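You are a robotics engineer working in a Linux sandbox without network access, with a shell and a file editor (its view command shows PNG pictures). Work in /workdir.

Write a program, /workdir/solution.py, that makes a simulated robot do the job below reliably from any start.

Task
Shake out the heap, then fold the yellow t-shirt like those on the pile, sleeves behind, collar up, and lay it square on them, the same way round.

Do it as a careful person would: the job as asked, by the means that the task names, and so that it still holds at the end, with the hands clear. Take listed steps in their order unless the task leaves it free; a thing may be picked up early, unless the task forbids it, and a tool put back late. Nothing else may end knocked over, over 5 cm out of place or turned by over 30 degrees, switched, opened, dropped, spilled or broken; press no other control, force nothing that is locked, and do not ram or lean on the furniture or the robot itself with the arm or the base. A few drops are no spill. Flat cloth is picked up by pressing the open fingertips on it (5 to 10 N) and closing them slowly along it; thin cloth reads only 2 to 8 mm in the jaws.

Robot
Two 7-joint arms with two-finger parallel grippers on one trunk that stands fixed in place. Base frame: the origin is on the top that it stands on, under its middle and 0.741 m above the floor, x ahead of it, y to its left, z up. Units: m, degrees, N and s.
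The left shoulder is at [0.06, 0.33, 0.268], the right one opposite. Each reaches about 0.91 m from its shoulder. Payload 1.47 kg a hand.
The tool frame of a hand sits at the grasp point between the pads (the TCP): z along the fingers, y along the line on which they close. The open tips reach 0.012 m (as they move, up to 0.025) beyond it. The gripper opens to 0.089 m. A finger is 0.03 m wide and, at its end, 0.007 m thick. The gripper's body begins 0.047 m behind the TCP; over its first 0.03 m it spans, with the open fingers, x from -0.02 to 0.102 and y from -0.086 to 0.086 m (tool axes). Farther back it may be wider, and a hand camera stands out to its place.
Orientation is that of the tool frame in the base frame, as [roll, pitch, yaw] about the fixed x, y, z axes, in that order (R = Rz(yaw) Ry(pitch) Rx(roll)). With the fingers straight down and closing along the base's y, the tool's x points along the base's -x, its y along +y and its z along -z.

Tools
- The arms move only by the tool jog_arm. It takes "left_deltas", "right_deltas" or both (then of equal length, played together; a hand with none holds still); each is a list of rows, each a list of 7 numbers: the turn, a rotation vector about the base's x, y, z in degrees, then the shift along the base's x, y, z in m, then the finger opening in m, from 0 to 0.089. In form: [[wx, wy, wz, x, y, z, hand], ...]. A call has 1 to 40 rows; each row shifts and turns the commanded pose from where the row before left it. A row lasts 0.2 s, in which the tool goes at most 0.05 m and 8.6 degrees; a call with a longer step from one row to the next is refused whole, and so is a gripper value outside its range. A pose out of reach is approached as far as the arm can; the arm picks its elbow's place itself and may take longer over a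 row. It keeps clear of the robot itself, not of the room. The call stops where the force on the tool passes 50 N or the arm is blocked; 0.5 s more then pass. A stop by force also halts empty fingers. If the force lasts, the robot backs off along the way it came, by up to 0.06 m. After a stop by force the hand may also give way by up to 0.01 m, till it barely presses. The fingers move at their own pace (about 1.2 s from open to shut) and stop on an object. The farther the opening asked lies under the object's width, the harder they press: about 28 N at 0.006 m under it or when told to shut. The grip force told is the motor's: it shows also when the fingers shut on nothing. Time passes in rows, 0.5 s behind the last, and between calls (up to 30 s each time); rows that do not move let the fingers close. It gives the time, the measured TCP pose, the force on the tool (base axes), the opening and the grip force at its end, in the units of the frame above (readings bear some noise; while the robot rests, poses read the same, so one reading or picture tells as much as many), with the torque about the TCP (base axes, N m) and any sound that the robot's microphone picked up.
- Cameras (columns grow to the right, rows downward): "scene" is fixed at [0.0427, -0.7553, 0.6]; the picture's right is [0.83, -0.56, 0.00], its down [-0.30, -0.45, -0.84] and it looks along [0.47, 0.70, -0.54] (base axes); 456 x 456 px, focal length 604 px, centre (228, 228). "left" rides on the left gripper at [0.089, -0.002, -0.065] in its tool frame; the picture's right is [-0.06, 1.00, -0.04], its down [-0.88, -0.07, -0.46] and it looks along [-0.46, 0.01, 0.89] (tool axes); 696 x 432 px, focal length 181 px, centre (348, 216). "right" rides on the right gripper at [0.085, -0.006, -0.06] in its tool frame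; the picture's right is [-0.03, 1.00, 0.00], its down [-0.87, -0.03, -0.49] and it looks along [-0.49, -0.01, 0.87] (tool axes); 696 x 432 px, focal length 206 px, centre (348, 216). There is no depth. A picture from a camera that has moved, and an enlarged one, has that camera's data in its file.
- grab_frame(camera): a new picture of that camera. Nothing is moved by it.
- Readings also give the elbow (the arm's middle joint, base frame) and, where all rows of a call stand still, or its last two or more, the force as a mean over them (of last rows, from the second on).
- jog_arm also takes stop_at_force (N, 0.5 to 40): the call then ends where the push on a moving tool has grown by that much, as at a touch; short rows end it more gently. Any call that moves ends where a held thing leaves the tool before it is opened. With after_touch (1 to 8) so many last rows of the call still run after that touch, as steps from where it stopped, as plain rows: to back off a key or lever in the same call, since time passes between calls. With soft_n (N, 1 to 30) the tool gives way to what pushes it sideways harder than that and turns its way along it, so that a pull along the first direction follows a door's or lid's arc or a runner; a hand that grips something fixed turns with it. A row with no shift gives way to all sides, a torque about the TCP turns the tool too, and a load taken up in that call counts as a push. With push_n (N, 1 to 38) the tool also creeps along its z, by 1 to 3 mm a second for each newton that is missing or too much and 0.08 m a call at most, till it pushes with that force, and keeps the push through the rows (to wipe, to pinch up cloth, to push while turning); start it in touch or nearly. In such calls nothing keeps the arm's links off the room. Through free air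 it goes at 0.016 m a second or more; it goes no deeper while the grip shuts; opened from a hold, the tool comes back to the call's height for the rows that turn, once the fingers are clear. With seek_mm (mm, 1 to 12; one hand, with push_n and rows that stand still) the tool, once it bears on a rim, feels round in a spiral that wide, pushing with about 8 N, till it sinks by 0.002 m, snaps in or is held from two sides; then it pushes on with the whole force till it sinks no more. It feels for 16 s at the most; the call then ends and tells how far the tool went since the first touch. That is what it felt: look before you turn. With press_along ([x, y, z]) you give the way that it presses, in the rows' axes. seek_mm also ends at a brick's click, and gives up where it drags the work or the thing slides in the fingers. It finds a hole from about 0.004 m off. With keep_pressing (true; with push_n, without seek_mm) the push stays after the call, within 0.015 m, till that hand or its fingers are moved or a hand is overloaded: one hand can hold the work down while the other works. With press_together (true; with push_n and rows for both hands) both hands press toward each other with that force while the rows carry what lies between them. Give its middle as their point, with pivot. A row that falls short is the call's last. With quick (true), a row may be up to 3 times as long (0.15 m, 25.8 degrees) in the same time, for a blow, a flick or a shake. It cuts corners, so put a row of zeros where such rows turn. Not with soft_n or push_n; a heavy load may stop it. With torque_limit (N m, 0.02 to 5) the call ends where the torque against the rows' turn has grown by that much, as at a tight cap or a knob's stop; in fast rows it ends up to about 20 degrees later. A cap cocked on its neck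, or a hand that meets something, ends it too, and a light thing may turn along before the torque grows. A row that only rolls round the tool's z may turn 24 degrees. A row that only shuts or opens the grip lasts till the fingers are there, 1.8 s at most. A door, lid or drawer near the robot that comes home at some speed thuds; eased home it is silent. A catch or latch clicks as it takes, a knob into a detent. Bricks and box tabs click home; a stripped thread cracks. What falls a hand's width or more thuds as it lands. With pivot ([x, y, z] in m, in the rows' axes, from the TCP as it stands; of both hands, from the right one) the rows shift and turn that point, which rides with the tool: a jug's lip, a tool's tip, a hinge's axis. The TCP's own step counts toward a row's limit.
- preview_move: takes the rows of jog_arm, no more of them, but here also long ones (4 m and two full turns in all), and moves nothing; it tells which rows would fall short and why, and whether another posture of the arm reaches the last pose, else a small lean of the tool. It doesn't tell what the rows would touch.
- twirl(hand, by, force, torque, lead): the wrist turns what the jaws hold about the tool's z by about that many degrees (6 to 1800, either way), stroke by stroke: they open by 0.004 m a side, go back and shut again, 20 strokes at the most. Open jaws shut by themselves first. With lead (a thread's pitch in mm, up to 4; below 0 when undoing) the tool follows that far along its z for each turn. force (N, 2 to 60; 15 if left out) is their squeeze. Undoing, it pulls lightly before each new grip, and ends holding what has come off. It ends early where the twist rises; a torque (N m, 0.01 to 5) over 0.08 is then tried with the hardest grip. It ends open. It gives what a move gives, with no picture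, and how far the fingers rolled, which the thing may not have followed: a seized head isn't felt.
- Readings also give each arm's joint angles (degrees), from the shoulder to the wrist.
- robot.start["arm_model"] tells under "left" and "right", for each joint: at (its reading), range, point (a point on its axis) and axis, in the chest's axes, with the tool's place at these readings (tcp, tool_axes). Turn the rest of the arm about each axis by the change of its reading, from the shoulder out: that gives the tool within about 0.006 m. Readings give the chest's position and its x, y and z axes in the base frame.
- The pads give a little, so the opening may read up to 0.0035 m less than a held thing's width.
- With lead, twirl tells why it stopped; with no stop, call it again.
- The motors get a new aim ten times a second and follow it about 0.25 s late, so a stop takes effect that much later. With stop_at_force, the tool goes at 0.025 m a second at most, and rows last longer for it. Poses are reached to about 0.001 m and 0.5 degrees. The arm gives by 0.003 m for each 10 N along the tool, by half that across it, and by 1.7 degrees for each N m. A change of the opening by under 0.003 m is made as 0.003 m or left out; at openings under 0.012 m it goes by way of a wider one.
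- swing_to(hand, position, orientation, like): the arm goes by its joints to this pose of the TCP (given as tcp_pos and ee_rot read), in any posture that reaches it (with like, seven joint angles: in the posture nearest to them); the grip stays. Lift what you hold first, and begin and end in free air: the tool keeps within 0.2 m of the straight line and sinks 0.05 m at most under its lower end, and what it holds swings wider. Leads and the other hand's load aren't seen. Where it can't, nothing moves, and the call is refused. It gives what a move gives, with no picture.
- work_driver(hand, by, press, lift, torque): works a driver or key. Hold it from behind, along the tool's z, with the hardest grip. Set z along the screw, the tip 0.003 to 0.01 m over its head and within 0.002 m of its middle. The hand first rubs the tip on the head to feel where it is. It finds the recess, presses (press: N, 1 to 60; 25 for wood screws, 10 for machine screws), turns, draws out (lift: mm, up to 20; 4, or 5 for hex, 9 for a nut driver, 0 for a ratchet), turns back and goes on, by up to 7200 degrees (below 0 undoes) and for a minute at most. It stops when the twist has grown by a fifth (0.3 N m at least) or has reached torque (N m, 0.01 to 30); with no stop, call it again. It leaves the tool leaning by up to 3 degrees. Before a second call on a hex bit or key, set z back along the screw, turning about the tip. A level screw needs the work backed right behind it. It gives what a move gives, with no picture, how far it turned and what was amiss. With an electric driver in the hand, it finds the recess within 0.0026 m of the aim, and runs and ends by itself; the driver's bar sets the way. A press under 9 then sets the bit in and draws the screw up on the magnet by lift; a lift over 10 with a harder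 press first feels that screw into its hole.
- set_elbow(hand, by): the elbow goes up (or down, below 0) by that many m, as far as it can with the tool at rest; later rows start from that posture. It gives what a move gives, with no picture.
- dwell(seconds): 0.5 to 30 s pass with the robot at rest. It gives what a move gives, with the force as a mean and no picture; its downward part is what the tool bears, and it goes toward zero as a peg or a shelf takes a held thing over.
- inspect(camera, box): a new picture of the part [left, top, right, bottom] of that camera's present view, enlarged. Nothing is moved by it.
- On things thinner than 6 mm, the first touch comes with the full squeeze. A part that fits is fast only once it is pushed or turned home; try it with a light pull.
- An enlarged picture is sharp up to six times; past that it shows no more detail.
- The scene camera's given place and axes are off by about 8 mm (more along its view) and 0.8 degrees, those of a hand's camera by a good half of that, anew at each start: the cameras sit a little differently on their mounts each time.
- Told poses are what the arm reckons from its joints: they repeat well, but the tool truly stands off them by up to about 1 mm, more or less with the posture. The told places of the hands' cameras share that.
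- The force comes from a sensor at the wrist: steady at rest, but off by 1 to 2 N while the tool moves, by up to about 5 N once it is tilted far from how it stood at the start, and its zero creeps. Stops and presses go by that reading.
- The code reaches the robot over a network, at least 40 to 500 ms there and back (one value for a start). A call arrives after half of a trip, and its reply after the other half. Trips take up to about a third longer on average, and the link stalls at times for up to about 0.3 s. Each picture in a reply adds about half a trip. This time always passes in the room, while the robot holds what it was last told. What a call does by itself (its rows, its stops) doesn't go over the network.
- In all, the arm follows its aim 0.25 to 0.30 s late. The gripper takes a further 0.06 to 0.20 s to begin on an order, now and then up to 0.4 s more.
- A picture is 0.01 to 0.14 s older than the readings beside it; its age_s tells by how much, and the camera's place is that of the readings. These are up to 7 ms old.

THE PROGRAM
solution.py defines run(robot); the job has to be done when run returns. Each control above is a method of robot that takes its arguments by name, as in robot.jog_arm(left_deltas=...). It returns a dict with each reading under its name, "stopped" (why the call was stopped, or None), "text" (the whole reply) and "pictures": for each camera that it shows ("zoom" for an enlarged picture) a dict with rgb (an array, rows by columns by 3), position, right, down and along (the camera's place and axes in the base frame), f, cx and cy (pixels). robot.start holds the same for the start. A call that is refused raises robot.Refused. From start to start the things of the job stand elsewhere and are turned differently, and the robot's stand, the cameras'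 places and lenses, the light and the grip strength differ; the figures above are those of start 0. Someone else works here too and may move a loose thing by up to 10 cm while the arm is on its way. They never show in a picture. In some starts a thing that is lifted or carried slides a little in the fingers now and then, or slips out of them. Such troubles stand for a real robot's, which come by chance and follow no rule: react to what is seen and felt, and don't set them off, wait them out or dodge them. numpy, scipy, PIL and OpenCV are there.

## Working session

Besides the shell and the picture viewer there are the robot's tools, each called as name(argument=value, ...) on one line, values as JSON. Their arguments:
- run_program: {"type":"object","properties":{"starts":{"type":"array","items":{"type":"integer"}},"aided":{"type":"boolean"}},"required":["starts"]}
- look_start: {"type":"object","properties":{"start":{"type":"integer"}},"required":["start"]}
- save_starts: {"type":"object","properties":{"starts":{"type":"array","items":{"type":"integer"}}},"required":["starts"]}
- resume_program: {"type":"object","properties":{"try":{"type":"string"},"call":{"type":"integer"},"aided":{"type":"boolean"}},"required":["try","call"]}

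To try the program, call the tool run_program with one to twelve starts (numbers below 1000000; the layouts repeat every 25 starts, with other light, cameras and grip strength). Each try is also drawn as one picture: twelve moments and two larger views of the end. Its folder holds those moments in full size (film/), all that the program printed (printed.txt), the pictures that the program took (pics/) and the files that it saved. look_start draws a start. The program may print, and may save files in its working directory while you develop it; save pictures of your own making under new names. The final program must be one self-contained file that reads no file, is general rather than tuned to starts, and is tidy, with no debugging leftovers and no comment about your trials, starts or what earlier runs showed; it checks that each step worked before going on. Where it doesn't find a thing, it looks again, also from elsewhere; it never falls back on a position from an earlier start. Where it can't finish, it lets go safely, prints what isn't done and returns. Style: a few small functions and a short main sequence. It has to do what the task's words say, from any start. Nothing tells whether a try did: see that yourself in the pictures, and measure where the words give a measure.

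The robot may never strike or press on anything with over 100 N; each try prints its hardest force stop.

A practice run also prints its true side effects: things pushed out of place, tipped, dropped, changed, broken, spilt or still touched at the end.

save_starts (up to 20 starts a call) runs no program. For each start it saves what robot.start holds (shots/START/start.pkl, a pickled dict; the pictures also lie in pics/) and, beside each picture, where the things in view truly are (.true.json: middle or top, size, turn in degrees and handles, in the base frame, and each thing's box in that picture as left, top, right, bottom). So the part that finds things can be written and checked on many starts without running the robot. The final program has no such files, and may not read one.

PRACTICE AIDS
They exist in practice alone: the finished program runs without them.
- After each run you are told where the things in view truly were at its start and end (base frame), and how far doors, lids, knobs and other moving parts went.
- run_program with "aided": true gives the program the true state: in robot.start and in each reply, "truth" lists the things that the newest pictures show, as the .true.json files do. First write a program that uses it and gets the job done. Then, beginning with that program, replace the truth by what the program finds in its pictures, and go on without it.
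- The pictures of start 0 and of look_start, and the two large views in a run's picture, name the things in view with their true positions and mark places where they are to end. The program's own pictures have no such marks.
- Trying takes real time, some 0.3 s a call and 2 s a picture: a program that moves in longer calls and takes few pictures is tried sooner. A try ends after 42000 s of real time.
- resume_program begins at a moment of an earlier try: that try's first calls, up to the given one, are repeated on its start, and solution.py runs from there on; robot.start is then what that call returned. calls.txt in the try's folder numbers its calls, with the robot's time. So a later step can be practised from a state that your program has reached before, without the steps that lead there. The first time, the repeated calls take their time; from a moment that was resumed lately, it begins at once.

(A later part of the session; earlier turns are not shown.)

```bash
cd /workdir; cat dev/job.py
```

```text
# ---------------------------------------------------------------- ways of two hands

CORNERS = np.array([[0, 0], [0, 0.16], [0.26, 0.16], [0.26, 0.195], [0.33, 0.2], [0.39, 0.16], [0.435, 0.055], [0.425, 0]])
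OUTLINE = np.vstack([np.linspace(a, b, 6) * [1, side] for a, b in itertools.pairwise(CORNERS) for side in (1, -1)])
BODY = [0.05, 0.12, 0.2]   # where its width is measured
HEM_SPAN = WIDTH - 0.022
CREASE = np.array([[0.022, 0.087, 0.155], [0.403, 0.079, 0.185]])   # its ends, and how high they are raised
MIDDLE_SPAN = 0.134
LIFTING = np.array([[0.213, 0, 0.006], [0.213, 0, 0.15], [0.213, 0, 0.29]])
STACKING = np.array([[-0.135, 0, 0.235], [-0.13, 0, 0.175], [0.052, 0, 0.05], [0.086, 0, 0.025]])


def laying(length):
    """The path on which a hanging sheet of this length is drawn down flat."""
    return np.array([[length + 0.05, 0, length + 0.03], [length - 0.04, 0, length - 0.035], [0.06, 0, 0.045], [0.02, 0, 0.009]])


def between(middles, line, span):
    """Both hands' fingertips, a span apart round these middles; line is the bearing from right to left."""
    half = at_height(np.asarray(span)[..., None] / 2 * unit(line), 0)
    return {"left": middles + half, "right": middles - half}


def abreast(path, frames, sign, span):
    """Both hands beside a path given in a frame; with sign 1 the left hand is on the frame's left."""
    return between(placed(path, frames), frames[..., 2:] + 90 * sign, span)


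def side_fold(frames, side, crease=CREASE):
    """The paths on which the ends of a crease are raised till the side hangs free, and laid down on top of it."""
    swing = np.array([[0, 0, 0], [0, -0.3, 0.47], [0, -0.95, 1], [0, -0.42, 0.5], [0, -0.09, 0.16], [0, 0.01, 0.06]])
    return [placed(([along, across, 0] + up * swing) * [1, side, 1], frames) for along, across, up in crease]


def joined(*paths):
    """Two-hand paths, linked by moves in which the line between the hands turns without the arms crossing."""
    whole = paths[0]
    for path in paths[1:]:
        ends = [(p["left"][k], p["right"][k]) for p, k in ((whole, -1), (path, 0))]
        link = np.linspace(*[[*(a + b) / 2, 90 + wrap(bearing(a - b) - 90), norm(a - b)] for a, b in ends], 6)[1:-1]
        link = between(link[:, :3], link[:, 3], link[:, 4])
        whole = {hand: np.vstack([whole[hand], link[hand], path[hand]]) for hand in HANDS}
    return whole


def posed(paths):
    """Poses for two paths: jaws closing square to the line between the hands, unless they would not be level."""
    line = paths["left"] - paths["right"]
    options = []
    for hand in HANDS:
        out, lean = azimuth(hand, paths[hand]), lean_for(hand, paths[hand][0])
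        options.append([])
        for turn in range(0, 360, 15):
            roll = np.unwrap(wrap(bearing(line) + turn - out), period=360)
            cost = unit(turn)[1] ** 2 + (lean * unit(roll[0])[1] / 6) ** 2 + (np.abs(roll).max() / 165) ** 12
            options[-1].append((cost, np.c_[paths[hand], out + roll, 0 * out, 0 * out]))

    def cost_of(left, right):
        gap = np.min([norm(left[1][:, :2] + a * unit(left[1][:, 3]) - right[1][:, :2] - b * unit(right[1][:, 3]))
                      for a, b in ((0, 0.09), (0.09, 0), (0.09, 0.09))])
        return left[0] + right[0] + 100 * max(0.115 - gap, 0)

    best = min(itertools.product(*options), key=lambda both: cost_of(*both))
    return {hand: option[1] for hand, option in zip(HANDS, best)}


def part(ways, which):
    return {hand: way[which] for hand, way in ways.items()}


def best_place(bench, outline, sign, span, afterwards):
    """The frame at which a hanging sheet is best laid down: on free table, and handy for the arms now and afterwards."""
    frames = np.stack(np.meshgrid(np.arange(0.1, 0.66, 0.015), np.arange(-0.5, 0.5, 0.015), np.arange(-180, 180, 7.5)), -1)
    frames = frames[bench.free(frames[..., :2]) > min(0.12, bench.free(bench.middle) / 2)]
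    length = outline[:, 0].max()
    frames[:, :2] -= length / 2 * unit(frames[:, 2])

    def cramped(frames):
        body = bench.free(placed(np.clip(outline, [0, -WIDTH / 2], [length, WIDTH / 2]), frames)).min(-1)
        whole = bench.free(placed(outline, frames)).min(-1)
        return (np.minimum(body - 0.03, 0) / 0.025) ** 2 + (np.minimum(whole - 0.015, 0) / 0.06) ** 2

    cost = np.zeros(len(frames))
    for term in (cramped, lambda frames: strain(abreast(laying(length), frames, sign, span), pinch=False), afterwards):
        hopeful = cost < cost.min() + 2
        frames, cost = frames[hopeful], cost[hopeful] + term(frames[hopeful])
    return frames[cost.argmin()]


def to_take(along, sign):
    """The cost of taking the hem, when it lies so far along the frames."""
    return lambda frames: 5 * strain(abreast([[along, 0, 0]], frames, sign, HEM_SPAN))


def to_fold(frames):
    def for_side(ways):
        rolls = [lean_for(hand, way[..., 0, :]) * unit(azimuth(hand, way[..., 0, :]) - frames[..., 2])[..., 1]
                 for hand, way in ways.items()]
        return strain(ways) + sum((roll / 7) ** 2 for roll in rolls)

    sides = [np.min([for_side(dict(zip(hands, side_fold(frames, side)))) for hands in (HANDS, HANDS[::-1])], 0)
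             for side in (1, -1)]
    return sum(sides) + 2 * strain(abreast(LIFTING, frames, -1, MIDDLE_SPAN))


# ---------------------------------------------------------------- shaking out

def grip(arms, ways, opening, inward, thickness=0.0008):
    """Pinches the cloth where the ways begin; a hand that gets too little of it tries again farther in."""
    poses = {hand: way[0] + [0, 0, 0.005, 0, 0, 0] for hand, way in ways.items()}
    for _ in range(2):
        arms.pinch(poses, opening)
        if arms.holds(poses, thickness):
            return
        for hand, pose in poses.items():
            pose[:2] += (not arms.holds([hand], thickness)) * 0.008 * unit(bearing(inward - pose[:2]))
        arms.release(poses)
    raise Failed("the fingers do not get hold of the cloth")


def stretch(arms):
    """Draws the hands apart till the cloth between them is taut; returns their span."""
    def span_and_pull():
        line = arms.pose("left")[:3] - arms.pose("right")[:3]
        pull = np.subtract(arms.reading["right_wrist_force"], arms.reading["left_wrist_force"]) / 2
        return norm(line), line / norm(line), pull @ line / norm(line)

    arms.shift(HANDS, [0, 0, 0], 3)
    span, line, slack = span_and_pull()
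    pull = slack
    while span < 0.45 and pull - slack < 0.7:
        arms.jog({hand: [np.r_[0, 0, 0, step * line]] + [np.zeros(6)] * 3 for hand, step in zip(HANDS, (0.014, -0.014))})
        if not arms.holds(HANDS):
            raise Failed("the shirt slipped")
        span, line, pull = span_and_pull()
    return span


def shake_and_lay(arms, bench, picks, inward, path, frame, sign, slack=False):
    """Lifts the shirt by two points, shakes it and draws it down onto the table so that it trails along the frame."""
    if strain(picks) > 3:
        hand = min(HANDS, key=lambda hand: strain({hand: picks[hand]}))
        grip(arms, {hand: [np.r_[picks[hand][0] + [0, 0, bench.z], azimuth(hand, picks[hand]), 0, 0]]}, 0.04, inward)
        return put_down(arms, bench)
    span = norm(picks["left"][0] - picks["right"][0])
    paths = joined({hand: tip + [[0, 0, 0], [0, 0, 0.15]] for hand, tip in picks.items()},
                   between(at_height([bench.middle], 0.52), 90, span), abreast(path, frame, sign, span))
    ways = posed({hand: tips + [0, 0, bench.z] for hand, tips in paths.items()})
    grip(arms, ways, 0.04 if slack else 0.032, inward)
    bench.felt(min(arms.pose(hand)[2] for hand in HANDS))
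    arms.carry(part(ways, np.s_[1:7]), 0.045)
    if slack:
        apart = (paths["left"] - paths["right"]) * (stretch(arms) / span - 1) / 2
        ways["left"][:, :3] += apart
        ways["right"][:, :3] -= apart
    arms.jog(dict.fromkeys(HANDS, [[0, 0, 0, 0, 0, up] for up in (-0.07, 0, 0.07, 0) * 2]), quick=True)
    arms.carry(part(ways, np.s_[7:12]))
    arms.shift(HANDS, [0, 0, 0], 3)
    arms.carry(part(ways, np.s_[12:]))
    arms.release(HANDS)


def put_down(arms, bench):
    """Lets go of the shirt; if it hangs from a hand, after drawing it down along the middle of the table."""
    for hand, other in (HANDS[::-1], HANDS):
        if arms.holds([hand]):
            arms.release([other])
            path = at_height(bench.middle, bench.z) + [[0, 0, 0.55], [0.13, 0, 0.5], [-0.15, 0, 0.03]]
            ways = {hand: np.vstack([at_height(arms.pose(hand), 0.55), path]),
                    other: np.tile(at_height(BASE[other] + [0.3, 0.7 * BASE[other][1]], 0.4), (4, 1))}
            arms.move({h: np.c_[way, azimuth(h, way), np.zeros((4, 2))] for h, way in ways.items()})
    arms.release(HANDS)


def open_out(arms, bench, cells, used):
    """Shakes a heap out by two far corners; returns where they were laid down."""
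    picks = shared_out(at_height(far_corners(cells, used), 0)[:, None])
    length = 0.36 if used else 0.3
    outline = np.vstack([np.clip(OUTLINE, [0, -0.17], [length, 0.17]), [[0, 0.22], [0, -0.22]]])
    frame = best_place(bench, outline, -1, 0.42, to_take(0.275, 1))
    shake_and_lay(arms, bench, picks, cells.mean(0), laying(length + 0.02), frame, -1, slack=True)
    return [arms.pose(hand)[:2] for hand in HANDS]


def lay_by_hem(arms, bench, cells, hem):
    """Shakes the shirt by its hem and lays it down for folding, or first so that the hands can change corners."""
    picks = {sign: {hand: hem_corner(cells, hem, side * sign)[None] for hand, side in zip(HANDS, (1, -1))}
             for sign in (1, -1)}
    sign, length, afterwards = -1, LENGTH, to_fold
    if strain(picks[-1]) > max(1.2, strain(picks[1])):
        sign, length, afterwards = 1, 0.28, to_take(0.01, -1)
    frame = best_place(bench, np.minimum(OUTLINE, length), sign, HEM_SPAN, afterwards)
    shake_and_lay(arms, bench, picks[sign], cells.mean(0), laying(length), frame, sign)


def lay_by_shoulders(arms, bench, shoulders, chest, turn_over=False):
    """Shakes the shirt by its shoulders and lays it down with its hem open."""
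    picks = shared_out(shoulders[:, None])
    line = (picks["left"] - picks["right"])[0]
    sign = np.sign(wrap(bearing(line) - bearing(chest - shoulders.mean(0)[:2]))) * (-1 if turn_over else 1)
    frame = best_place(bench, [LENGTH, 0] - OUTLINE, sign, norm(line), to_take(LENGTH - 0.03, sign))
    shake_and_lay(arms, bench, picks, chest, laying(LENGTH), frame, sign)


def spread_out(arms, bench):
    """Shakes the shirt out till it lies flat and face up where it can be folded; returns its points and its hem."""
    used = []
    for _ in range(10):
        cells = bench.shirt()
        hem = find_hem(cells)
        if hem is None:
            used = open_out(arms, bench, cells, used)
            continue
        length = min(edge(cells, hem, [0.2, side * CREASE[1, 1]], 0, 0.03)[0] for side in (1, -1))
        width = -np.diff(side_edges(cells, hem, BODY), axis=0).max()
        chest = placed([max(length - 0.14, 0.24), 0], hem)
        face_down = length > 0.8 * LENGTH and bench.print_near(np.r_[chest, hem[2]], bench.z + 0.004, 0.07) is None
        in_place = length > 0.8 * LENGTH and to_fold(hem) < 5
        if face_down or in_place and length < 0.88 * LENGTH:
            shoulders = [[edge(cells, hem, [0.2, across], 0, 0.03)[0] - 0.016, across, 0] for across in (0.12, -0.12)]
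            lay_by_shoulders(arms, bench, placed(shoulders, hem), chest, face_down)
        elif in_place and length > 0.915 * LENGTH and width > 0.96 * WIDTH:
            return cells, centred(cells, hem, BODY)
        else:
            lay_by_hem(arms, bench, cells, hem)
    raise Failed("the shirt does not come to lie flat")


# ---------------------------------------------------------------- folding

class Untidy(Failed):
    """The shirt is badly folded. It lies face up, at a height over the table, with its print at a frame."""

    def __init__(self, why, frame, height):
        super().__init__(why)
        self.shoulders, self.chest = placed([[0.115, 0.072, height], [0.115, -0.072, height]], frame), frame[:2]


def fold_side(arms, bench, cells, hem, side):
    """Folds one side with its sleeve behind the body; returns the points that the shirt then covers."""
    for _ in range(2):
        crease = CREASE.copy()
        crease[1, 0] = min(crease[1, 0], edge(cells, hem, [0.2, side * crease[1, 1]], 0, 0.03)[0] - 0.024)
        crease[0, 0] += edge(cells, hem, [0.1, side * crease[0, 1]], 180, 0.03)[0]
        ways = posed(shared_out([path + [0, 0, bench.z] for path in side_fold(hem, side, crease)]))
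        grip(arms, ways, 0.045, cells.mean(0))
        arms.carry(part(ways, np.s_[1:]), 0.03)
        arms.release(HANDS)
        cells, stations = bench.shirt(), np.arange(0.05, 0.38, 0.04)
        reach = side * side_edges(cells, hem, stations)[(1 - side) // 2]
        if np.abs(reach - np.interp(stations, *CREASE.T[:2]) - 0.016).max() < 0.016:
            return cells
    raise Untidy("a side does not fold behind", np.r_[placed(PRINT_ON_SHIRT, hem), hem[2]], 0.005)


def fold_sides(arms, bench, cells, hem):
    """Folds the shirt into a strip, allowing for how far the first fold draws it aside; returns the strip's frame."""
    folded = fold_side(arms, bench, cells, hem, -1)
    drawn = np.mean(side_edges(folded, hem, BODY)[0] - side_edges(cells, hem, BODY)[0])
    hem = np.r_[placed([0, drawn], hem), hem[2]]
    return centred(fold_side(arms, bench, folded, hem, 1), hem, [*BODY, 0.27, 0.36])


def side_by_side(paths):
    """Poses for hands that are close together: turned alike, and leaning apart."""
    line = bearing(paths["left"] - paths["right"])
    heading = min(line, line + 180, key=lambda h: max(np.abs(wrap(h - azimuth(*way))).max() for way in paths.items()))
    left = np.c_[paths["left"], heading, -10 * unit(line)]
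    return {"left": left, "right": np.c_[paths["right"], heading, tilt_for("left", left) + 20 * unit(line)]}


def lay_on_pile(arms, bench, strip):
    """Lifts the strip by its middle, so that it hangs doubled, and lays it on the pile, collar first."""
    pile = bench.pile + [0, 0, 180]
    ways = side_by_side(joined(abreast(LIFTING + [0, 0, bench.z], strip, -1, MIDDLE_SPAN),
                               abreast(STACKING + [0, 0, bench.pile_z], pile, 1, MIDDLE_SPAN)))
    for way in ways.values():
        way[-2:, 4:] -= 25 * unit(pile[2])
    grip(arms, ways, 0.07, placed(LIFTING[0, :2], strip))
    arms.carry(part(ways, np.s_[1:8]), 0.03)
    arms.shift(HANDS, [0, 0, 0], 3)
    arms.carry(part(ways, np.s_[8:]), 0.03)
    arms.release(HANDS)


def check_pile(bench):
    """Makes sure that the shirt lies square on the pile, with nothing sticking out."""
    bench.stand_round(bench.pile, 0.45, 25)
    wanted = np.r_[placed(PRINT_ON_PILE, bench.pile), bench.pile[2]]
    mark = bench.print_near(wanted, bench.pile_z + 0.03, 0.08)
    cells = bench.cloth(bench.pile, 0.22, bench.pile_z + 0.012, bench.on_table)
    if mark is None:
        raise Untidy("the shirt's front is not on top", wanted, PILE_HEIGHT + 0.03)
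    if norm(local(mark, wanted)) > 0.028 or abs(mark[2] - wanted[2]) > 10:
        raise Untidy("the shirt lies askew on the pile", mark, PILE_HEIGHT + 0.03)
    if (np.abs(local(cells, bench.pile)) > PILE_HALF + 0.025).sum() * CELL ** 2 > 0.0001:
        raise Untidy("part of the shirt sticks out of the pile", mark, PILE_HEIGHT + 0.03)


def run(robot):
    arms, bench, trouble = Arms(robot), None, None
    for _ in range(ATTEMPTS):
        try:
            bench = bench or Bench(arms)
            if isinstance(trouble, Untidy):
                lay_by_shoulders(arms, bench, trouble.shoulders, trouble.chest)
            cells, hem = spread_out(arms, bench)
            lay_on_pile(arms, bench, fold_sides(arms, bench, cells, hem))
            check_pile(bench)
            return
        except Failed as failure:
            trouble = failure
            put_down(arms, bench)
    print("The shirt is not folded and on the pile:", trouble)
```

```bash
cd /workdir; cat dev/core.py dev/hold.py dev/cam.py
```

```text
"""Shake out a heaped t-shirt, fold it like those on the pile and lay it on them."""
import itertools

import cv2
import numpy as np
from scipy import ndimage, optimize, spatial
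from scipy.spatial.transform import Rotation

HANDS = ("left", "right")
BASE = {"left": np.array([0.06, 0.33]), "right": np.array([0.06, -0.33])}
SHOULDER_Z, UPPER_ARM, FOREARM = 0.268, 0.298, 0.351
TOOL, WRIST_OFFSET, TIP = 0.271, 0.076, 0.024   # wrist to fingertips, wrist to tool axis, TCP to fingertips
WRIST_REACH = 0.63
OPEN = 0.089
ATTEMPTS = 5

# The shirts. Their points are given along them from the hem, across them from the middle, and upward.
WIDTH, LENGTH = 0.32, 0.435
PRINT_SIZE, PRINT_ON_SHIRT, PRINT_ON_PILE = 0.092, np.array([0.283, 0]), np.array([-0.043, 0.002])
PILE_HALF, PILE_HEIGHT = np.array([0.113, 0.093]), 0.034


class Failed(Exception):
    """A step that cannot be done."""


# ---------------------------------------------------------------- geometry

def wrap(angle):
    return (angle + 180) % 360 - 180


def bearing(v):
    v = np.asarray(v)
    return np.degrees(np.arctan2(v[..., 1], v[..., 0]))


def unit(angle):
    return np.stack([np.cos(np.radians(angle)), np.sin(np.radians(angle))], -1)


def norm(v):
    return np.linalg.norm(v, axis=-1)


def at_height(xy, z):
    xy = np.asarray(xy, float)[..., :2]
    return np.concatenate([xy, np.broadcast_to(z, xy.shape[:-1])[..., None]], -1)


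def placed(points, frame):
    """Points (along, across[, height]) of one or many frames (x, y, angle), in the base frame."""
    points, frame = np.asarray(points, float), np.asarray(frame, float)
    frame = frame.reshape(frame.shape[:-1] + (1,) * (points.ndim - 1) + (3,))
    xy = frame[..., :2] + points[..., :1] * unit(frame[..., 2]) + points[..., 1:2] * unit(frame[..., 2] + 90)
    return at_height(xy, points[..., 2]) if points.shape[-1] == 3 else xy


def local(points, frame):
    return (np.asarray(points)[..., :2] - frame[:2]) @ np.stack([unit(frame[2]), unit(frame[2] + 90)], 1)


# ---------------------------------------------------------------- what the arms can reach

def azimuth(hand, tip):
    return bearing(np.asarray(tip)[..., :2] - BASE[hand])


def lean_for(hand, tip, wish=0):
    """The outward lean of the fingers nearest to the wish: far points need much, near ones less than none."""
    out, up = norm(tip[..., :2] - BASE[hand]), tip[..., 2] - SHOULDER_Z
    far, link = np.hypot(out, up), np.hypot(TOOL, WRIST_OFFSET)
    slack = np.arccos(np.clip((far ** 2 + link ** 2 - WRIST_REACH ** 2) / (2 * far * link), -1, 1))
    outward = np.degrees(np.arctan2(out, -up) - np.arctan2(WRIST_OFFSET, TOOL) - slack)
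    return np.clip(wish, outward, 220 * (out - np.interp(tip[..., 2], [0.02, 0.14], [0.215, 0.13])))


BALL_RADII = np.array([0.025, 0.055, 0.05, 0.055, 0.06, 0.055, 0.06, 0.07, 0.08, 0.07, 0.07])


def arm_balls(hand, tip):
    """Centres of balls that cover the arm from fingers to foot, and by how much it falls short."""
    out = norm(tip[..., :2] - BASE[hand])
    lean = lean_for(hand, tip)
    end, back = np.stack([out, tip[..., 2] - SHOULDER_Z], -1), unit(90 + lean)
    wrist = end + TOOL * back - WRIST_OFFSET * unit(lean)
    far = norm(wrist)
    bend = np.arccos(np.clip((far ** 2 + UPPER_ARM ** 2 - FOREARM ** 2) / (2 * far * UPPER_ARM), -1, 1))
    elbow = UPPER_ARM * unit(bearing(wrist) + np.degrees(bend))
    flat = np.stack([end + d * back for d in (0.03, 0.1, 0.18, 0.26)]
                    + [wrist + f * (elbow - wrist) for f in (0, 0.25, 0.5, 0.75, 1)]
                    + [0 * wrist, 0 * wrist - [0, 0.16]], -2)
    xy = BASE[hand] + flat[..., :1] * unit(azimuth(hand, tip))[..., None, :]
    return at_height(xy, flat[..., 1] + SHOULDER_Z), np.maximum(far - WRIST_REACH, 0)


def room(tips):
    """The least gap between the arms, and to the trunk, with the fingertips at these points; below 0 out of reach."""
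    balls = {hand: arm_balls(hand, tip) for hand, tip in tips.items()}
    gaps = [np.where(short > 0.003, -short, (norm(b[..., :2]) - BALL_RADII - 0.04).min(-1))
            for b, short in balls.values()]
    if len(balls) == 2:
        apart = norm(balls["left"][0][..., :, None, :] - balls["right"][0][..., None, :, :])
        gaps.append((apart - BALL_RADII[:, None] - BALL_RADII).min((-1, -2)))
    return np.min(gaps, 0)


def strain(paths, pinch=True):
    """How awkward fingertip paths (..., point, xyz) are for the arms; they cannot be done from about 3 on."""
    cost = (np.maximum(0.07 - room(paths).min(-1), 0) / 0.05) ** 4
    for hand, path in paths.items():
        lean = np.abs(lean_for(hand, path))
        cost = cost + pinch * (lean[..., 0] / 20) ** 2 + (lean[..., -1] / 60) ** 2 + (lean.max(-1) / 150) ** 2
    return cost


def shared_out(paths):
    """Two paths, by the hands that do them best."""
    return min((dict(zip(hands, paths)) for hands in (HANDS, HANDS[::-1])), key=strain)


def tilting(tilt):
    """The rotation that takes downward fingers toward a level vector, by its length in degrees."""
    return Rotation.from_rotvec(at_height(tilt[..., ::-1] * [1, -1], 0), degrees=True)


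def tilt_for(hand, poses):
    """The tilts that the poses wish for, changed as far as the arm needs."""
    out = unit(azimuth(hand, poses))
    wish = (poses[:, 4:] * out).sum(1)
    return poses[:, 4:] + out * (lean_for(hand, poses, wish) - wish)[:, None]


# ---------------------------------------------------------------- moving

class Arms:
    """Moves the hands. A pose is the fingertips' x, y, z, the bearing of the camera and the wished tilt (x, y)."""

    def __init__(self, robot):
        self.robot, self.reading = robot, robot.start
        self.opening = dict.fromkeys(HANDS, OPEN)

    def tcp(self, hand):
        return (np.array(self.reading[hand + "_tcp_pos"]),
                Rotation.from_euler("xyz", self.reading[hand + "_ee_rot"], degrees=True))

    def pose(self, hand):
        position, rotation = self.tcp(hand)
        along = rotation.apply([0, 0, 1])
        tilt = unit(bearing(along)) * bearing([-along[2], norm(along[:2])])
        return np.r_[position + TIP * along, bearing((tilting(tilt).inv() * rotation).apply([1, 0, 0])), tilt]

    def jog(self, rows, **options):
        """Plays rows of turns and shifts; tells whether all of them ran."""
        for first in range(0, len(next(iter(rows.values()))), 40):
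            deltas = {hand + "_deltas": [[*map(float, row), self.opening[hand]][:7] for row in part[first:first + 40]]
                      for hand, part in rows.items()}
            self.reading = self.robot.jog_arm(**deltas, **options)
            if self.reading["stopped"] or "out of reach" in self.reading["text"]:
                return False
        return True

    def move(self, ways, step=0.04, ease=True, **options):
        """Takes the hands through their poses together, by at most step metres a row."""
        turn = 20 if options.get("quick") else 7.5
        ways = {hand: np.vstack([self.pose(hand), way]) for hand, way in ways.items()}
        for way in ways.values():
            way[:, 3] = np.unwrap(way[:, 3], period=360)
        last = len(way) - 1

        def rows_at(times, hand):
            poses = np.stack([np.interp(times, np.arange(last + 1), column) for column in ways[hand].T], -1)
            upright = Rotation.from_euler("xz", np.c_[np.full(len(poses), 180), poses[:, 3]], degrees=True)
            tips, turns = poses[:, :3], tilting(tilt_for(hand, poses)) * upright
            askew = (self.tcp(hand)[1] * turns[0].inv()).as_rotvec()
            turns = Rotation.from_rotvec(np.maximum(1 - times, 0)[:, None] * askew) * turns
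            return np.hstack([(turns[1:] * turns[:-1].inv()).as_rotvec(degrees=True),
                              np.diff(tips - TIP * turns.apply([0, 0, 1]), axis=0)])

        fine = np.linspace(0, last, 60 * last + 1)
        effort = np.max([np.maximum(norm(rows[:, :3]) / turn, norm(rows[:, 3:]) / step)
                         for rows in (rows_at(fine, hand) for hand in ways)], 0)
        effort = np.r_[0, np.cumsum(effort + 1e-9)]
        pace = np.ones(int(np.ceil(effort[-1])))
        if ease:
            pace = np.convolve(pace, [1, 1, 1])
        times = np.interp(np.r_[0, np.cumsum(pace)] / pace.sum() * effort[-1], effort, fine)
        return self.jog({hand: rows_at(times, hand) for hand in ways}, **options)

    def travel(self, goals):
        """Takes empty hands to their poses: up, across by a way that keeps the arms apart, and down."""
        now = {hand: self.pose(hand) for hand in HANDS}
        goals = {**now, **goals}

        def way(hand, tucked):
            ends = np.array([now[hand], goals[hand]])
            ends[:, 2] = np.maximum(ends[:, 2], 0.16)
            poses = np.linspace(*ends, 9)
            if tucked:
                out = np.interp(np.arange(9), [0, 2, 6, 8], np.repeat(azimuth(hand, ends), 2))
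                far = np.interp(np.arange(9), [0, 2, 6, 8], np.insert(norm(ends[:, :2] - BASE[hand]), 1, [0.24, 0.24]))
            else:
                out, far = np.linspace(*azimuth(hand, ends), 9), np.linspace(*norm(ends[:, :2] - BASE[hand]), 9)
            poses[:, :2] = BASE[hand] + far[:, None] * unit(out)
            poses[:, 3] = out + np.linspace(*wrap(ends[:, 3] - azimuth(hand, ends)), 9)
            return poses

        options = [{"left": way("left", a), "right": way("right", b)} for a, b in ((0, 0), (1, 0), (0, 1), (1, 1))]
        best = max(options, key=lambda ways: min(room({h: w[1:-1, :3] for h, w in ways.items()}).min(), 0.06))
        if not self.move(best, step=0.1, ease=False, quick=True):
            self.unwind()
            self.move({hand: way[-1] for hand, way in best.items()})
        self.unwind()

    def unwind(self):
        """Brings elbows that have wandered sideways back over their arms."""
        for hand in HANDS:
            joints, pose = self.reading[hand + "_joint angles"], self.pose(hand)
            if max(abs(joints[2]), abs(joints[4])) > 20:
                out, sign = azimuth(hand, pose), np.sign(BASE[hand][1])
                like = [-sign * out, 0, 0, 100, 0, 80, sign * wrap(pose[3] - out)]
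                try:
                    self.reading = self.robot.swing_to(hand=hand, position=self.reading[hand + "_tcp_pos"],
                                                       orientation=self.reading[hand + "_ee_rot"], like=[*map(float, like)])
                except self.robot.Refused:
                    continue

    def shift(self, hands, by, rows=1, **options):
        return self.jog({hand: [np.r_[0, 0, 0, np.divide(by, rows)]] * rows for hand in hands}, **options)

    def holds(self, hands, thickness=0.0008):
        return all(self.opening[hand] == 0 and self.reading[hand + "_width"] > thickness for hand in hands)

    def press(self, hands, force):
        """Lets the fingertips sink till they bear on what is under them."""
        for rows in (3, 4, 6, 10, 10):
            self.shift(hands, [0, 0, 0], rows, push_n=force)
            if all(self.reading[hand + "_wrist_force"][2] > 0.6 * force for hand in hands):
                break

    def pinch(self, poses, opening):
        """Presses the open fingertips on the cloth at these poses and closes them slowly."""
        self.opening.update(dict.fromkeys(poses, opening))
        self.travel(poses)
        if not self.move({hand: pose + [0, 0, 0.006, 0, 0, 0] for hand, pose in poses.items()}):
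            raise Failed("the hands do not get down to the cloth")
        self.press(poses, 7)
        self.opening.update(dict.fromkeys(poses, 0.0))
        widths = np.r_[np.arange(opening - 0.005, 0.012, -0.005), 0, 0]
        self.jog(dict.fromkeys(poses, [[0, 0, 0.3 * (-1) ** k, 0, 0, 0, w] for k, w in enumerate(widths)]), push_n=7)

    def carry(self, ways, step=0.035, **options):
        if not (self.move(ways, step, **options) and self.holds(ways)):
            raise Failed("the shirt slipped or the arms were stopped")

    def release(self, hands):
        self.opening.update(dict.fromkeys(hands, 0.035))
        self.jog({hand: [np.r_[0, 0, 0, self.tcp(hand)[1].apply([0, 0, -back])] for back in [0.002] * 4 + [0.03] * 2]
                  for hand in hands})


# ---------------------------------------------------------------- pictures

def project(picture, points):
    """Columns and rows of base-frame points; far outside the picture for those behind the camera."""
    ray = np.asarray(points, float) - picture["position"]
    depth = np.maximum(ray @ picture["along"], 1e-3)[..., None]
    return np.stack([ray @ picture["right"], ray @ picture["down"]], -1) * picture["f"] / depth + [picture["cx"], picture["cy"]]


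def remounted(picture, error):
    """The picture with its camera shifted and turned a little, in the camera's own axes."""
    names = ("right", "down", "along")
    axes = np.array([picture[name] for name in names])
    turned = Rotation.from_rotvec(error[3:]).apply(np.eye(3)) @ axes
    return {**picture, **dict(zip(names, turned)), "position": picture["position"] + error[:3] @ axes}


def on_level(picture, pixels, height):
    """The points at a height that these pixels show."""
    rays = (pixels - [picture["cx"], picture["cy"]]) / picture["f"] @ [picture["right"], picture["down"]] + picture["along"]
    return (picture["position"] + rays * (height - picture["position"][2]) / rays[..., 2:])[..., :2]


def box_round(picture, centre, radius):
    """The part of a picture that shows a round patch of the table."""
    size = np.array(picture["rgb"].shape[1::-1])
    rim = project(picture, at_height(centre[:2] + radius * unit(np.arange(0, 360, 20)), 0.01))
    box = size * min(1, (np.ptp(rim, axis=0) / size).max())
    corner = np.clip((rim.min(0) + rim.max(0) - box) / 2, 0, size - box)
    return [int(v) for v in (*corner, *(corner + box))]


def grid(frame, half, cell):
    """The base-frame points of a square raster round a frame; rows run across it, columns along it."""
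    steps = np.arange(-half, half + cell / 2, cell)
    return placed(np.stack(np.meshgrid(steps, steps), -1), frame)


def from_above(picture, points, height):
    """A hand picture's log colours at the points of a level raster, and where they are seen clear of the fingers."""
    points = at_height(points, height)
    pixels = (project(picture, points) - 0.5).astype(np.float32)
    colours = cv2.remap(picture["rgb"].astype(np.float32), pixels, None, cv2.INTER_LINEAR,
                        borderMode=cv2.BORDER_REPLICATE)
    seen = np.all((pixels >= 0) & (pixels <= np.array(picture["rgb"].shape[1::-1]) - 1), -1)
    return np.log(colours + 12), seen & past_fingers(picture, points)


def past_fingers(picture, points):
    """Whether the lines of sight to these points pass the open fingers."""
    tcp, axes = picture["tcp"][0], picture["tcp"][1].as_matrix()
    eye, ray = (picture["position"] - tcp) @ axes, (points - picture["position"]) @ axes
    crossing = eye + ray * eye[0] / np.maximum(-ray[..., :1], 1e-6)
    return crossing[..., 2] > np.interp(np.abs(crossing[..., 1]), [0.029, 0.03, 0.075, 0.15], [-0.025, 0.036, 0.036, -0.025])


def blur(image, sigma):
    return cv2.GaussianBlur(np.asarray(image, np.float32), (0, 0), sigma)


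def grown(mask, cells):
    """The mask grown by so many cells, or shrunk if below 0."""
    if cells < 0:
        return ~grown(~mask, -cells)
    return cv2.distanceTransform((~mask).astype(np.uint8), cv2.DIST_L2, 5) <= cells


def largest(mask, where=True):
    """The patch of the mask that has the most cells in a region."""
    labels = ndimage.label(mask)[0]
    return mask & (labels == np.bincount(labels[mask & where], minlength=1).argmax())


def agreed(masks, seen):
    """The cells that are in the masks of all views that see them."""
    return np.any(seen, 0) & np.all(np.array(masks) | ~np.array(seen), 0)


def light(colours):
    return colours[..., :2].mean(-1)
```

```bash
cd /workdir; cat dev/table.py dev/prn.py dev/mask.py dev/shape.py dev/see.py
```

```text
def off_robot(points):
    """How far points of the table lie from the feet of the arms and of the trunk."""
    plates = [off_box(points[..., :2] - base, [0.085, 0.068]) for base in BASE.values()]
    return np.min(plates + [norm(points[..., :2]) - 0.06], 0)


def off_box(points, half):
    beyond = np.abs(points) - half
    return norm(np.maximum(beyond, 0)) + np.minimum(beyond.max(-1), 0)


def find_table(pictures, height):
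    """The frame of the table's top, along its grain, and its half sizes as far as it is seen."""
    points = grid([0.3, 0, 0], 0.9, 0.004)
    near = (norm(points) < 0.42) & (points[..., 0] > 0.16)
    wood, seen, slopes = [], [], 0
    for picture in pictures:
        colours, visible = from_above(picture, points, height)
        colours = blur(np.log(np.exp(colours) + [0, 0, 80]), 1)
        colours -= np.median(colours[visible & near], 0)
        dy, dx = np.gradient(light(colours))
        steep = np.hypot(*np.gradient(colours, axis=(0, 1))).max(-1)
        wood.append((light(colours) > -0.55) & (steep < 0.06))
        seen.append(visible & (points[..., 0] > 0.16))
        slopes = slopes + visible * (dx + 1j * dy) ** 2 / (dx ** 2 + dy ** 2 + 1e-5)
    top = grown(largest(grown(agreed(wood, seen), -5), near), 7)
    grain = np.degrees(np.angle(slopes[grown(top, -6)].sum())) / 2 + 90
    cells = np.vstack([points[top], *[base - [0.08, 0] for base in BASE.values()] * 101])

    def box_at(angle):
        turned = local(cells, [0, 0, angle])
        low, high = np.sort(turned, 0)[[100, -101]]
        rim = np.abs(off_box(turned - (low + high) / 2, (high - low) / 2) + 0.006) < 0.006
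        return rim.sum(), np.r_[placed((low + high) / 2, [0, 0, angle]), angle], (high - low) / 2

    return max(map(box_at, grain + np.arange(-8, 8, 0.5)), key=lambda box: box[0])[1:]


def chroma(colours):
    return np.ascontiguousarray(colours[..., ::2] - colours[..., 1:2])


def print_chroma(points):
    """The look of the pinwheel on a shirt's chest, at points along and across from its middle."""
    red, blue, white, yellow = (0.9, -0.1), (-0.2, 0.4), (0, -0.05), (0.1, -0.8)
    sectors = np.float32([white, blue, white, red])[(bearing(points) // 45).astype(int) % 4]
    return np.where(np.abs(points).max(-1, keepdims=True) < PRINT_SIZE / 2, sectors, np.float32(yellow))


def find_print(picture, height, around, radius):
    """The frame of the best pinwheel near a point, up to a half turn, and how well it matches (1 at best)."""
    points = grid([*around[:2], 0], radius + 0.06, 0.004)
    colours, seen = from_above(picture, points, height)
    best = (-1, None)
    for angle in range(0, 180, 10):
        pattern = blur(print_chroma(grid([0, 0, -angle], 0.06, 0.004)), 0.7)
        match = cv2.matchTemplate(chroma(colours), pattern, cv2.TM_CCOEFF_NORMED) * seen[15:-15, 15:-15]
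        if match.max() > best[0]:
            best = match.max(), np.r_[points[15:-15, 15:-15].reshape(-1, 2)[match.argmax()], angle]
    pattern = blur(print_chroma(grid([0, 0, 0], 0.06, 0.0005)), 2.5)[::3, ::3]

    def mismatch(change):
        patch = from_above(picture, grid(best[1] + change * [0.002, 0.002, 3], 0.06, 0.0015), height)[0]
        return -cv2.matchTemplate(chroma(patch), pattern, cv2.TM_CCOEFF_NORMED).item()

    fit = optimize.minimize(mismatch, np.zeros(3), method="Nelder-Mead", options={"initial_simplex": np.eye(4, 3), "xatol": 0.02})
    return best[1] + fit.x * [0.002, 0.002, 3], -fit.fun


def tidied(mask, gap=2, thin=3):
    """The largest patch of the mask, without gaps, holes and thin parts."""
    closed = grown(ndimage.binary_fill_holes(grown(mask, gap)), -gap)
    return grown(largest(grown(closed, -thin)), 1.5 * thin) & closed


def roughness(colours, seen):
    """How much more the light varies along the raster's rows than it does on bare wood."""
    rough = np.log(blur(np.abs(cv2.Sobel(blur(light(colours), 1.4), -1, 2, 0)), 1.5) + 1e-4)
    return seen * np.minimum(rough - np.percentile(blur(rough, 3)[seen], 25), 1.5) if seen.any() else 0 * rough


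def rimmed(colours, seen, patch):
    """A generous patch cut back to the dark specks of the cloth and the dark line round it."""
    dark = blur(light(colours), 2) - blur(light(colours), 0.6)
    dark -= np.clip(ndimage.median_filter(dark, (1, 41)), -0.012, 0.012)
    marks = seen & grown(patch, 2) & (dark > min(np.percentile(dark[patch], 88), 0.025))
    return tidied(marks | grown(patch, -16), gap=7)


def cloth_odds(colours, cloth, wood):
    """Log odds that a cell is cloth rather than wood, by hues learnt from two samples; shading does not count."""
    colours = blur(colours, 0.7)
    if cloth.any():
        cloth = cloth & (norm(chroma(colours) - np.median(chroma(colours)[cloth], 0)) < 0.25)
    if min(cloth.sum(), wood.sum()) < 100:
        return 0
    cloth, wood = colours[cloth], colours[wood]
    spread = (np.cov(cloth.T) + np.cov(wood.T) + 1e-4 * np.eye(3)) / 2
    shading, contrast = spread.sum(0) / norm(spread.sum(0)), cloth.mean(0) - wood.mean(0)
    way = np.linalg.solve(spread + np.outer(shading, shading), contrast)
    return np.clip((colours - wood.mean(0) - contrast / 2) @ way, -5, 5) * min(contrast @ way / 16, 1)


def find_cloth(pictures, points, height, inside):
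    """The points that are cloth in all pictures, of a raster along the grain: wood is smooth that way, cloth is not.

    inside tells how far each point lies inside the part of the table that is searched."""
    views, seen = zip(*[from_above(picture, points, height) for picture in pictures])
    floor = [(inside < 0.025) & (light(view) < np.percentile(light(view), 75) - 0.9) for view in views]
    seen = [s & (inside > 0.003) & ~grown(f, 2) for s, f in zip(seen, floor)]
    clear = [grown(s, -4) for s in seen]
    rough = sum(map(roughness, views, clear)) / np.maximum(np.sum(clear, 0), 1)
    mask = seed = tidied(blur(rough, 3) > 0.6, thin=12)
    if not seed.any():
        return points[seed]

    def sorted_by_hue(hints, smooth, near):
        cloth = grown(mask, -6) | grown(seed, -14)
        wood = (blur(rough, 2.5) < smooth) & grown(mask, near) & ~grown(mask, 3)
        odds = [cloth_odds(view, s & cloth, s & wood) + hint for view, s, hint in zip(views, clear, hints)]
        return tidied(agreed([tidied(s & (blur(o, 0.8) > 0)) for o, s in zip(odds, seen)], seen))

    texture = np.where(np.any(clear, 0), np.clip(5 * (rough - 0.68), -3, 1), -1)
    for sample in ((0.25, 500), (0.5, 500), (0.9, 30)):
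        mask = sorted_by_hue([texture] * len(views), *sample)
    rims = [rimmed(view, s, mask | seed) for view, s in zip(views, seen)]
    return points[sorted_by_hue([4.0 * grown(rim, -1) + 4.0 * grown(rim, -12) - 2 for rim in rims], 0.9, 30)]


# ---------------------------------------------------------------- the shirt's shape

CELL = 0.002


def edge(cells, frame, start, direction, width=0.05):
    """Where the cloth ends, going from a point of a frame in a direction; in that frame's coordinates."""
    lane = local(local(cells, frame), np.r_[start, direction])
    inside = (lane[:, 0] > 0) * np.maximum(1 - np.abs(2 * lane[:, 1] / width), 0)
    return start + unit(direction) * inside.sum() * CELL ** 2 * 2 / width


def far_corners(cells, used):
    """Two places to take the cloth by: just inside pointed corners that lie far apart, other than the last pair."""
    rim = cells[spatial.ConvexHull(cells).vertices]
    distances = norm(rim[:, None] - cells)
    blunt = 0.25 * (distances < 0.04).sum(1) * CELL ** 2 / (np.pi * 0.04 ** 2)
    again = (norm(rim[:, None] - np.reshape(used, (-1, 2))) < 0.08).any(1)
    merit = norm(rim[:, None] - rim) - blunt - blunt[:, None] - again * again[:, None]
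    return np.array([cells[distances[k] < 0.038].mean(0) for k in np.unravel_index(merit.argmax(), merit.shape)])


def find_hem(cells):
    """The frame at the middle of the hem, pointing up the shirt; None unless the lower body lies open."""
    def fit(angle):
        along, across = local(cells[::3], np.r_[0, 0, angle]).T
        start = np.quantile(along, min(0.03 * WIDTH / CELL ** 2 / len(cells), 1)) - 0.03
        along, across = along[along < start + 0.2], across[along < start + 0.2]
        middle = np.median(across)
        inside = (np.abs(across - middle) < WIDTH / 2) & (along > start)
        misfit = 1 + (len(inside) - 2 * inside.sum()) * 3 * CELL ** 2 / (0.2 * WIDTH)
        return misfit, np.r_[placed([start, middle], [0, 0, angle]), angle]

    misfit, hem = min(map(fit, range(360)), key=lambda found: found[0])
    return hem if misfit < 0.12 else None


def hem_corner(cells, hem, side):
    """The place to pinch at a corner of the hem."""
    across = edge(cells, hem, [0.045, 0], 90 * side)[1]
    return placed([edge(cells, hem, [0.1, across - 0.04 * side], 180)[0] + 0.011, across - 0.011 * side, 0], hem)


def side_edges(cells, frame, stations):
    """How far across the left and the right edge lie, at some distances along a frame."""
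    return np.array([[edge(cells, frame, [along, 0], 90 * side)[1] for along in stations] for side in (1, -1)])


def centred(cells, frame, stations):
    """The frame moved onto the hem, and onto the line that runs between the side edges and through the collar."""
    points = local(cells, frame)
    collar = points[points[:, 0] > points[:, 0].max() - 0.05].mean(0)
    slope, across = np.polyfit([*stations, collar[0]], [*side_edges(cells, frame, stations).mean(0), collar[1]], 1)
    start = edge(cells, frame, [0.1, across], 180, 0.14)
    return np.r_[placed(start, frame), frame[2] + np.degrees(slope)]


# ---------------------------------------------------------------- the bench

def looking(left, right):
    """Both hands' poses, from their fingertips' x, y, z, the bearing of the camera and the lean toward it."""
    return {hand: np.r_[view[:4], view[4] * unit(view[3])] for hand, view in zip(HANDS, (left, right))}


SURVEYS = [looking([0.39, 0.21, 0.55, -30, 24], [0.39, -0.26, 0.55, 11, 17]),
           looking([0.33, 0.4, 0.55, 30, 10], [0.33, -0.4, 0.55, -30, 10]),
           looking([0.5, 0.2, 0.5, -20, 20], [0.5, -0.2, 0.5, 20, 20])]


def mount_errors(views):
    """The errors of both cameras' mounts that make views (camera, picture, frame) of a print agree, and its height."""
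    def misfits(guess):
        rows = []
        for camera, picture, frame in views:
            pixels = project(picture, placed([[0, 0, PILE_HEIGHT], [0.05, 0, PILE_HEIGHT]], frame))
            middle, ahead = on_level(remounted(picture, guess[4:].reshape(2, 6)[camera]), pixels, guess[3])
            rows += [*(middle - guess[:2]) / 0.0007, wrap(2 * (bearing(ahead - middle) - guess[2]))]
        return np.r_[rows, guess[4:] / np.tile([0.004, 0.004, 0.006, 0.008, 0.008, 0.008], 2)]

    fit = optimize.least_squares(misfits, np.r_[views[0][2], PILE_HEIGHT, np.zeros(12)])
    if np.abs(fit.fun).max() > 6:
        raise Failed("the views of the pile do not agree")
    return fit.x[4:].reshape(2, 6), fit.x[3]


class Bench:
    """What the hands' cameras tell of the table, the pile and the shirt. The pile's frame points to its collars."""

    def __init__(self, arms):
        self.arms, self.errors = arms, np.zeros((2, 6))
        mark = self.search_print()
        views = []
        for height, heading in ((0.45, 25), (0.2, 25), (0.2, 140), (0.45, 140)):
            self.stand_round(mark, height, heading)
            for camera, picture in enumerate(self.close_ups(mark, 0.13)):
                frame, match = find_print(picture, PILE_HEIGHT, mark, 0.04)
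                if match > 0.8:
                    views.append((camera, picture, frame))
        if len(views) < 5:
            raise Failed("the pile is not seen clearly")
        self.errors, self.pile_z = mount_errors(views)
        self.z = self.pile_z - PILE_HEIGHT
        self.stand(SURVEYS[0])
        self.table, self.half = find_table(self.pictures, self.z)
        mark[2] += 180 * (local(self.cloth(mark, 0.17, self.pile_z, self.on_table), mark)[:, 0].sum() < 0)
        self.pile = np.r_[placed(-PRINT_ON_PILE, mark), mark[2]]
        points = grid([0.4, 0, 0], 0.4, 0.01).reshape(-1, 2)
        self.middle = points[(self.free(points) - 0.3 * norm(points - [0.4, 0])).argmax()]

    def felt(self, height):
        """Corrects the table's height by that of fingertips which bear on cloth."""
        if abs(height - 0.003 - self.pile_z + PILE_HEIGHT) < 0.008:
            self.z = min(height - 0.003, self.z + 0.002)

    def on_table(self, points):
        return np.minimum(-off_box(local(points, self.table), self.half), off_robot(points))

    def free(self, points):
        """How far points lie inside the free part of the table."""
        return np.minimum(self.on_table(points), off_box(local(points, self.pile), PILE_HALF))

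    def stand(self, poses):
        """Takes the open hands to these poses and a picture with each."""
        self.arms.opening.update(dict.fromkeys(HANDS, OPEN))
        self.arms.travel(poses)
        self.pictures = self.trued(self.arms.robot.grab_frame(camera=hand)["pictures"][hand] for hand in HANDS)

    def stand_round(self, point, height, heading):
        tips = [np.r_[max(point[0], 0.33), point[1] + 0.22 * side, height] for side in (1, -1)]
        self.stand({hand: np.r_[tip, -side * heading, 15 * unit(bearing(point[:2] - tip[:2]))]
                    for hand, tip, side in zip(HANDS, tips, (1, -1))})

    def trued(self, pictures):
        return [{**remounted(picture, error), "tcp": self.arms.tcp(hand)}
                for hand, picture, error in zip(HANDS, pictures, self.errors)]

    def close_ups(self, centre, radius):
        return self.trued(self.arms.robot.inspect(camera=hand, box=box_round(whole, centre, radius))["pictures"]["zoom"]
                          for hand, whole in zip(HANDS, self.pictures))

    def cloth(self, centre, radius, height, region):
        points = grid([*centre[:2], self.table[2]], radius, CELL)
        return find_cloth(self.close_ups(centre, radius), points, height, region(points))

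    def print_near(self, frame, height, radius):
        """The frame of a print near this one and turned like it, as both cameras see it; None if there is none."""
        found = [find_print(picture, height, frame, radius) for picture in self.close_ups(frame, radius + 0.09)]
        best = max(match for _, match in found)
        frames = [np.r_[f[:2], frame[2] + wrap(2 * (f[2] - frame[2])) / 2] for f, match in found if match > best - 0.12]
        return np.mean(frames, 0) if best > 0.65 else None

    def search_print(self):
        for survey in SURVEYS:
            self.stand(survey)
            for picture in self.pictures:
                mark = self.print_near(find_print(picture, PILE_HEIGHT, [0.3, 0], 0.6)[0], PILE_HEIGHT, 0.04)
                if mark is not None:
                    return mark
        raise Failed("the pile is not to be seen")

    def shirt(self):
        """The points of the table that the shirt covers. The pile is found anew too, as it may have been moved."""
        for survey in SURVEYS:
            self.stand(survey)
            mark = self.print_near(np.r_[placed(PRINT_ON_PILE, self.pile), self.pile[2]], self.pile_z, 0.12)
            if mark is None:
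                continue
            self.pile = np.r_[placed(-PRINT_ON_PILE, mark), mark[2]]
            centre, radius = self.middle, 0.35 if survey is SURVEYS[0] else 0.55
            for _ in range(3):
                cells = self.cloth(centre, radius, self.z + 0.004, self.free)
                if len(cells) * CELL ** 2 < 0.015:
                    break
                middle, reach = cv2.minEnclosingCircle(cells.astype(np.float32))
                if 0.02 < radius - reach - norm(middle - centre) and radius < reach + 0.14:
                    return cells
                centre, radius = np.array(middle), reach + 0.06
        raise Failed("the shirt or the pile is not to be seen")
```

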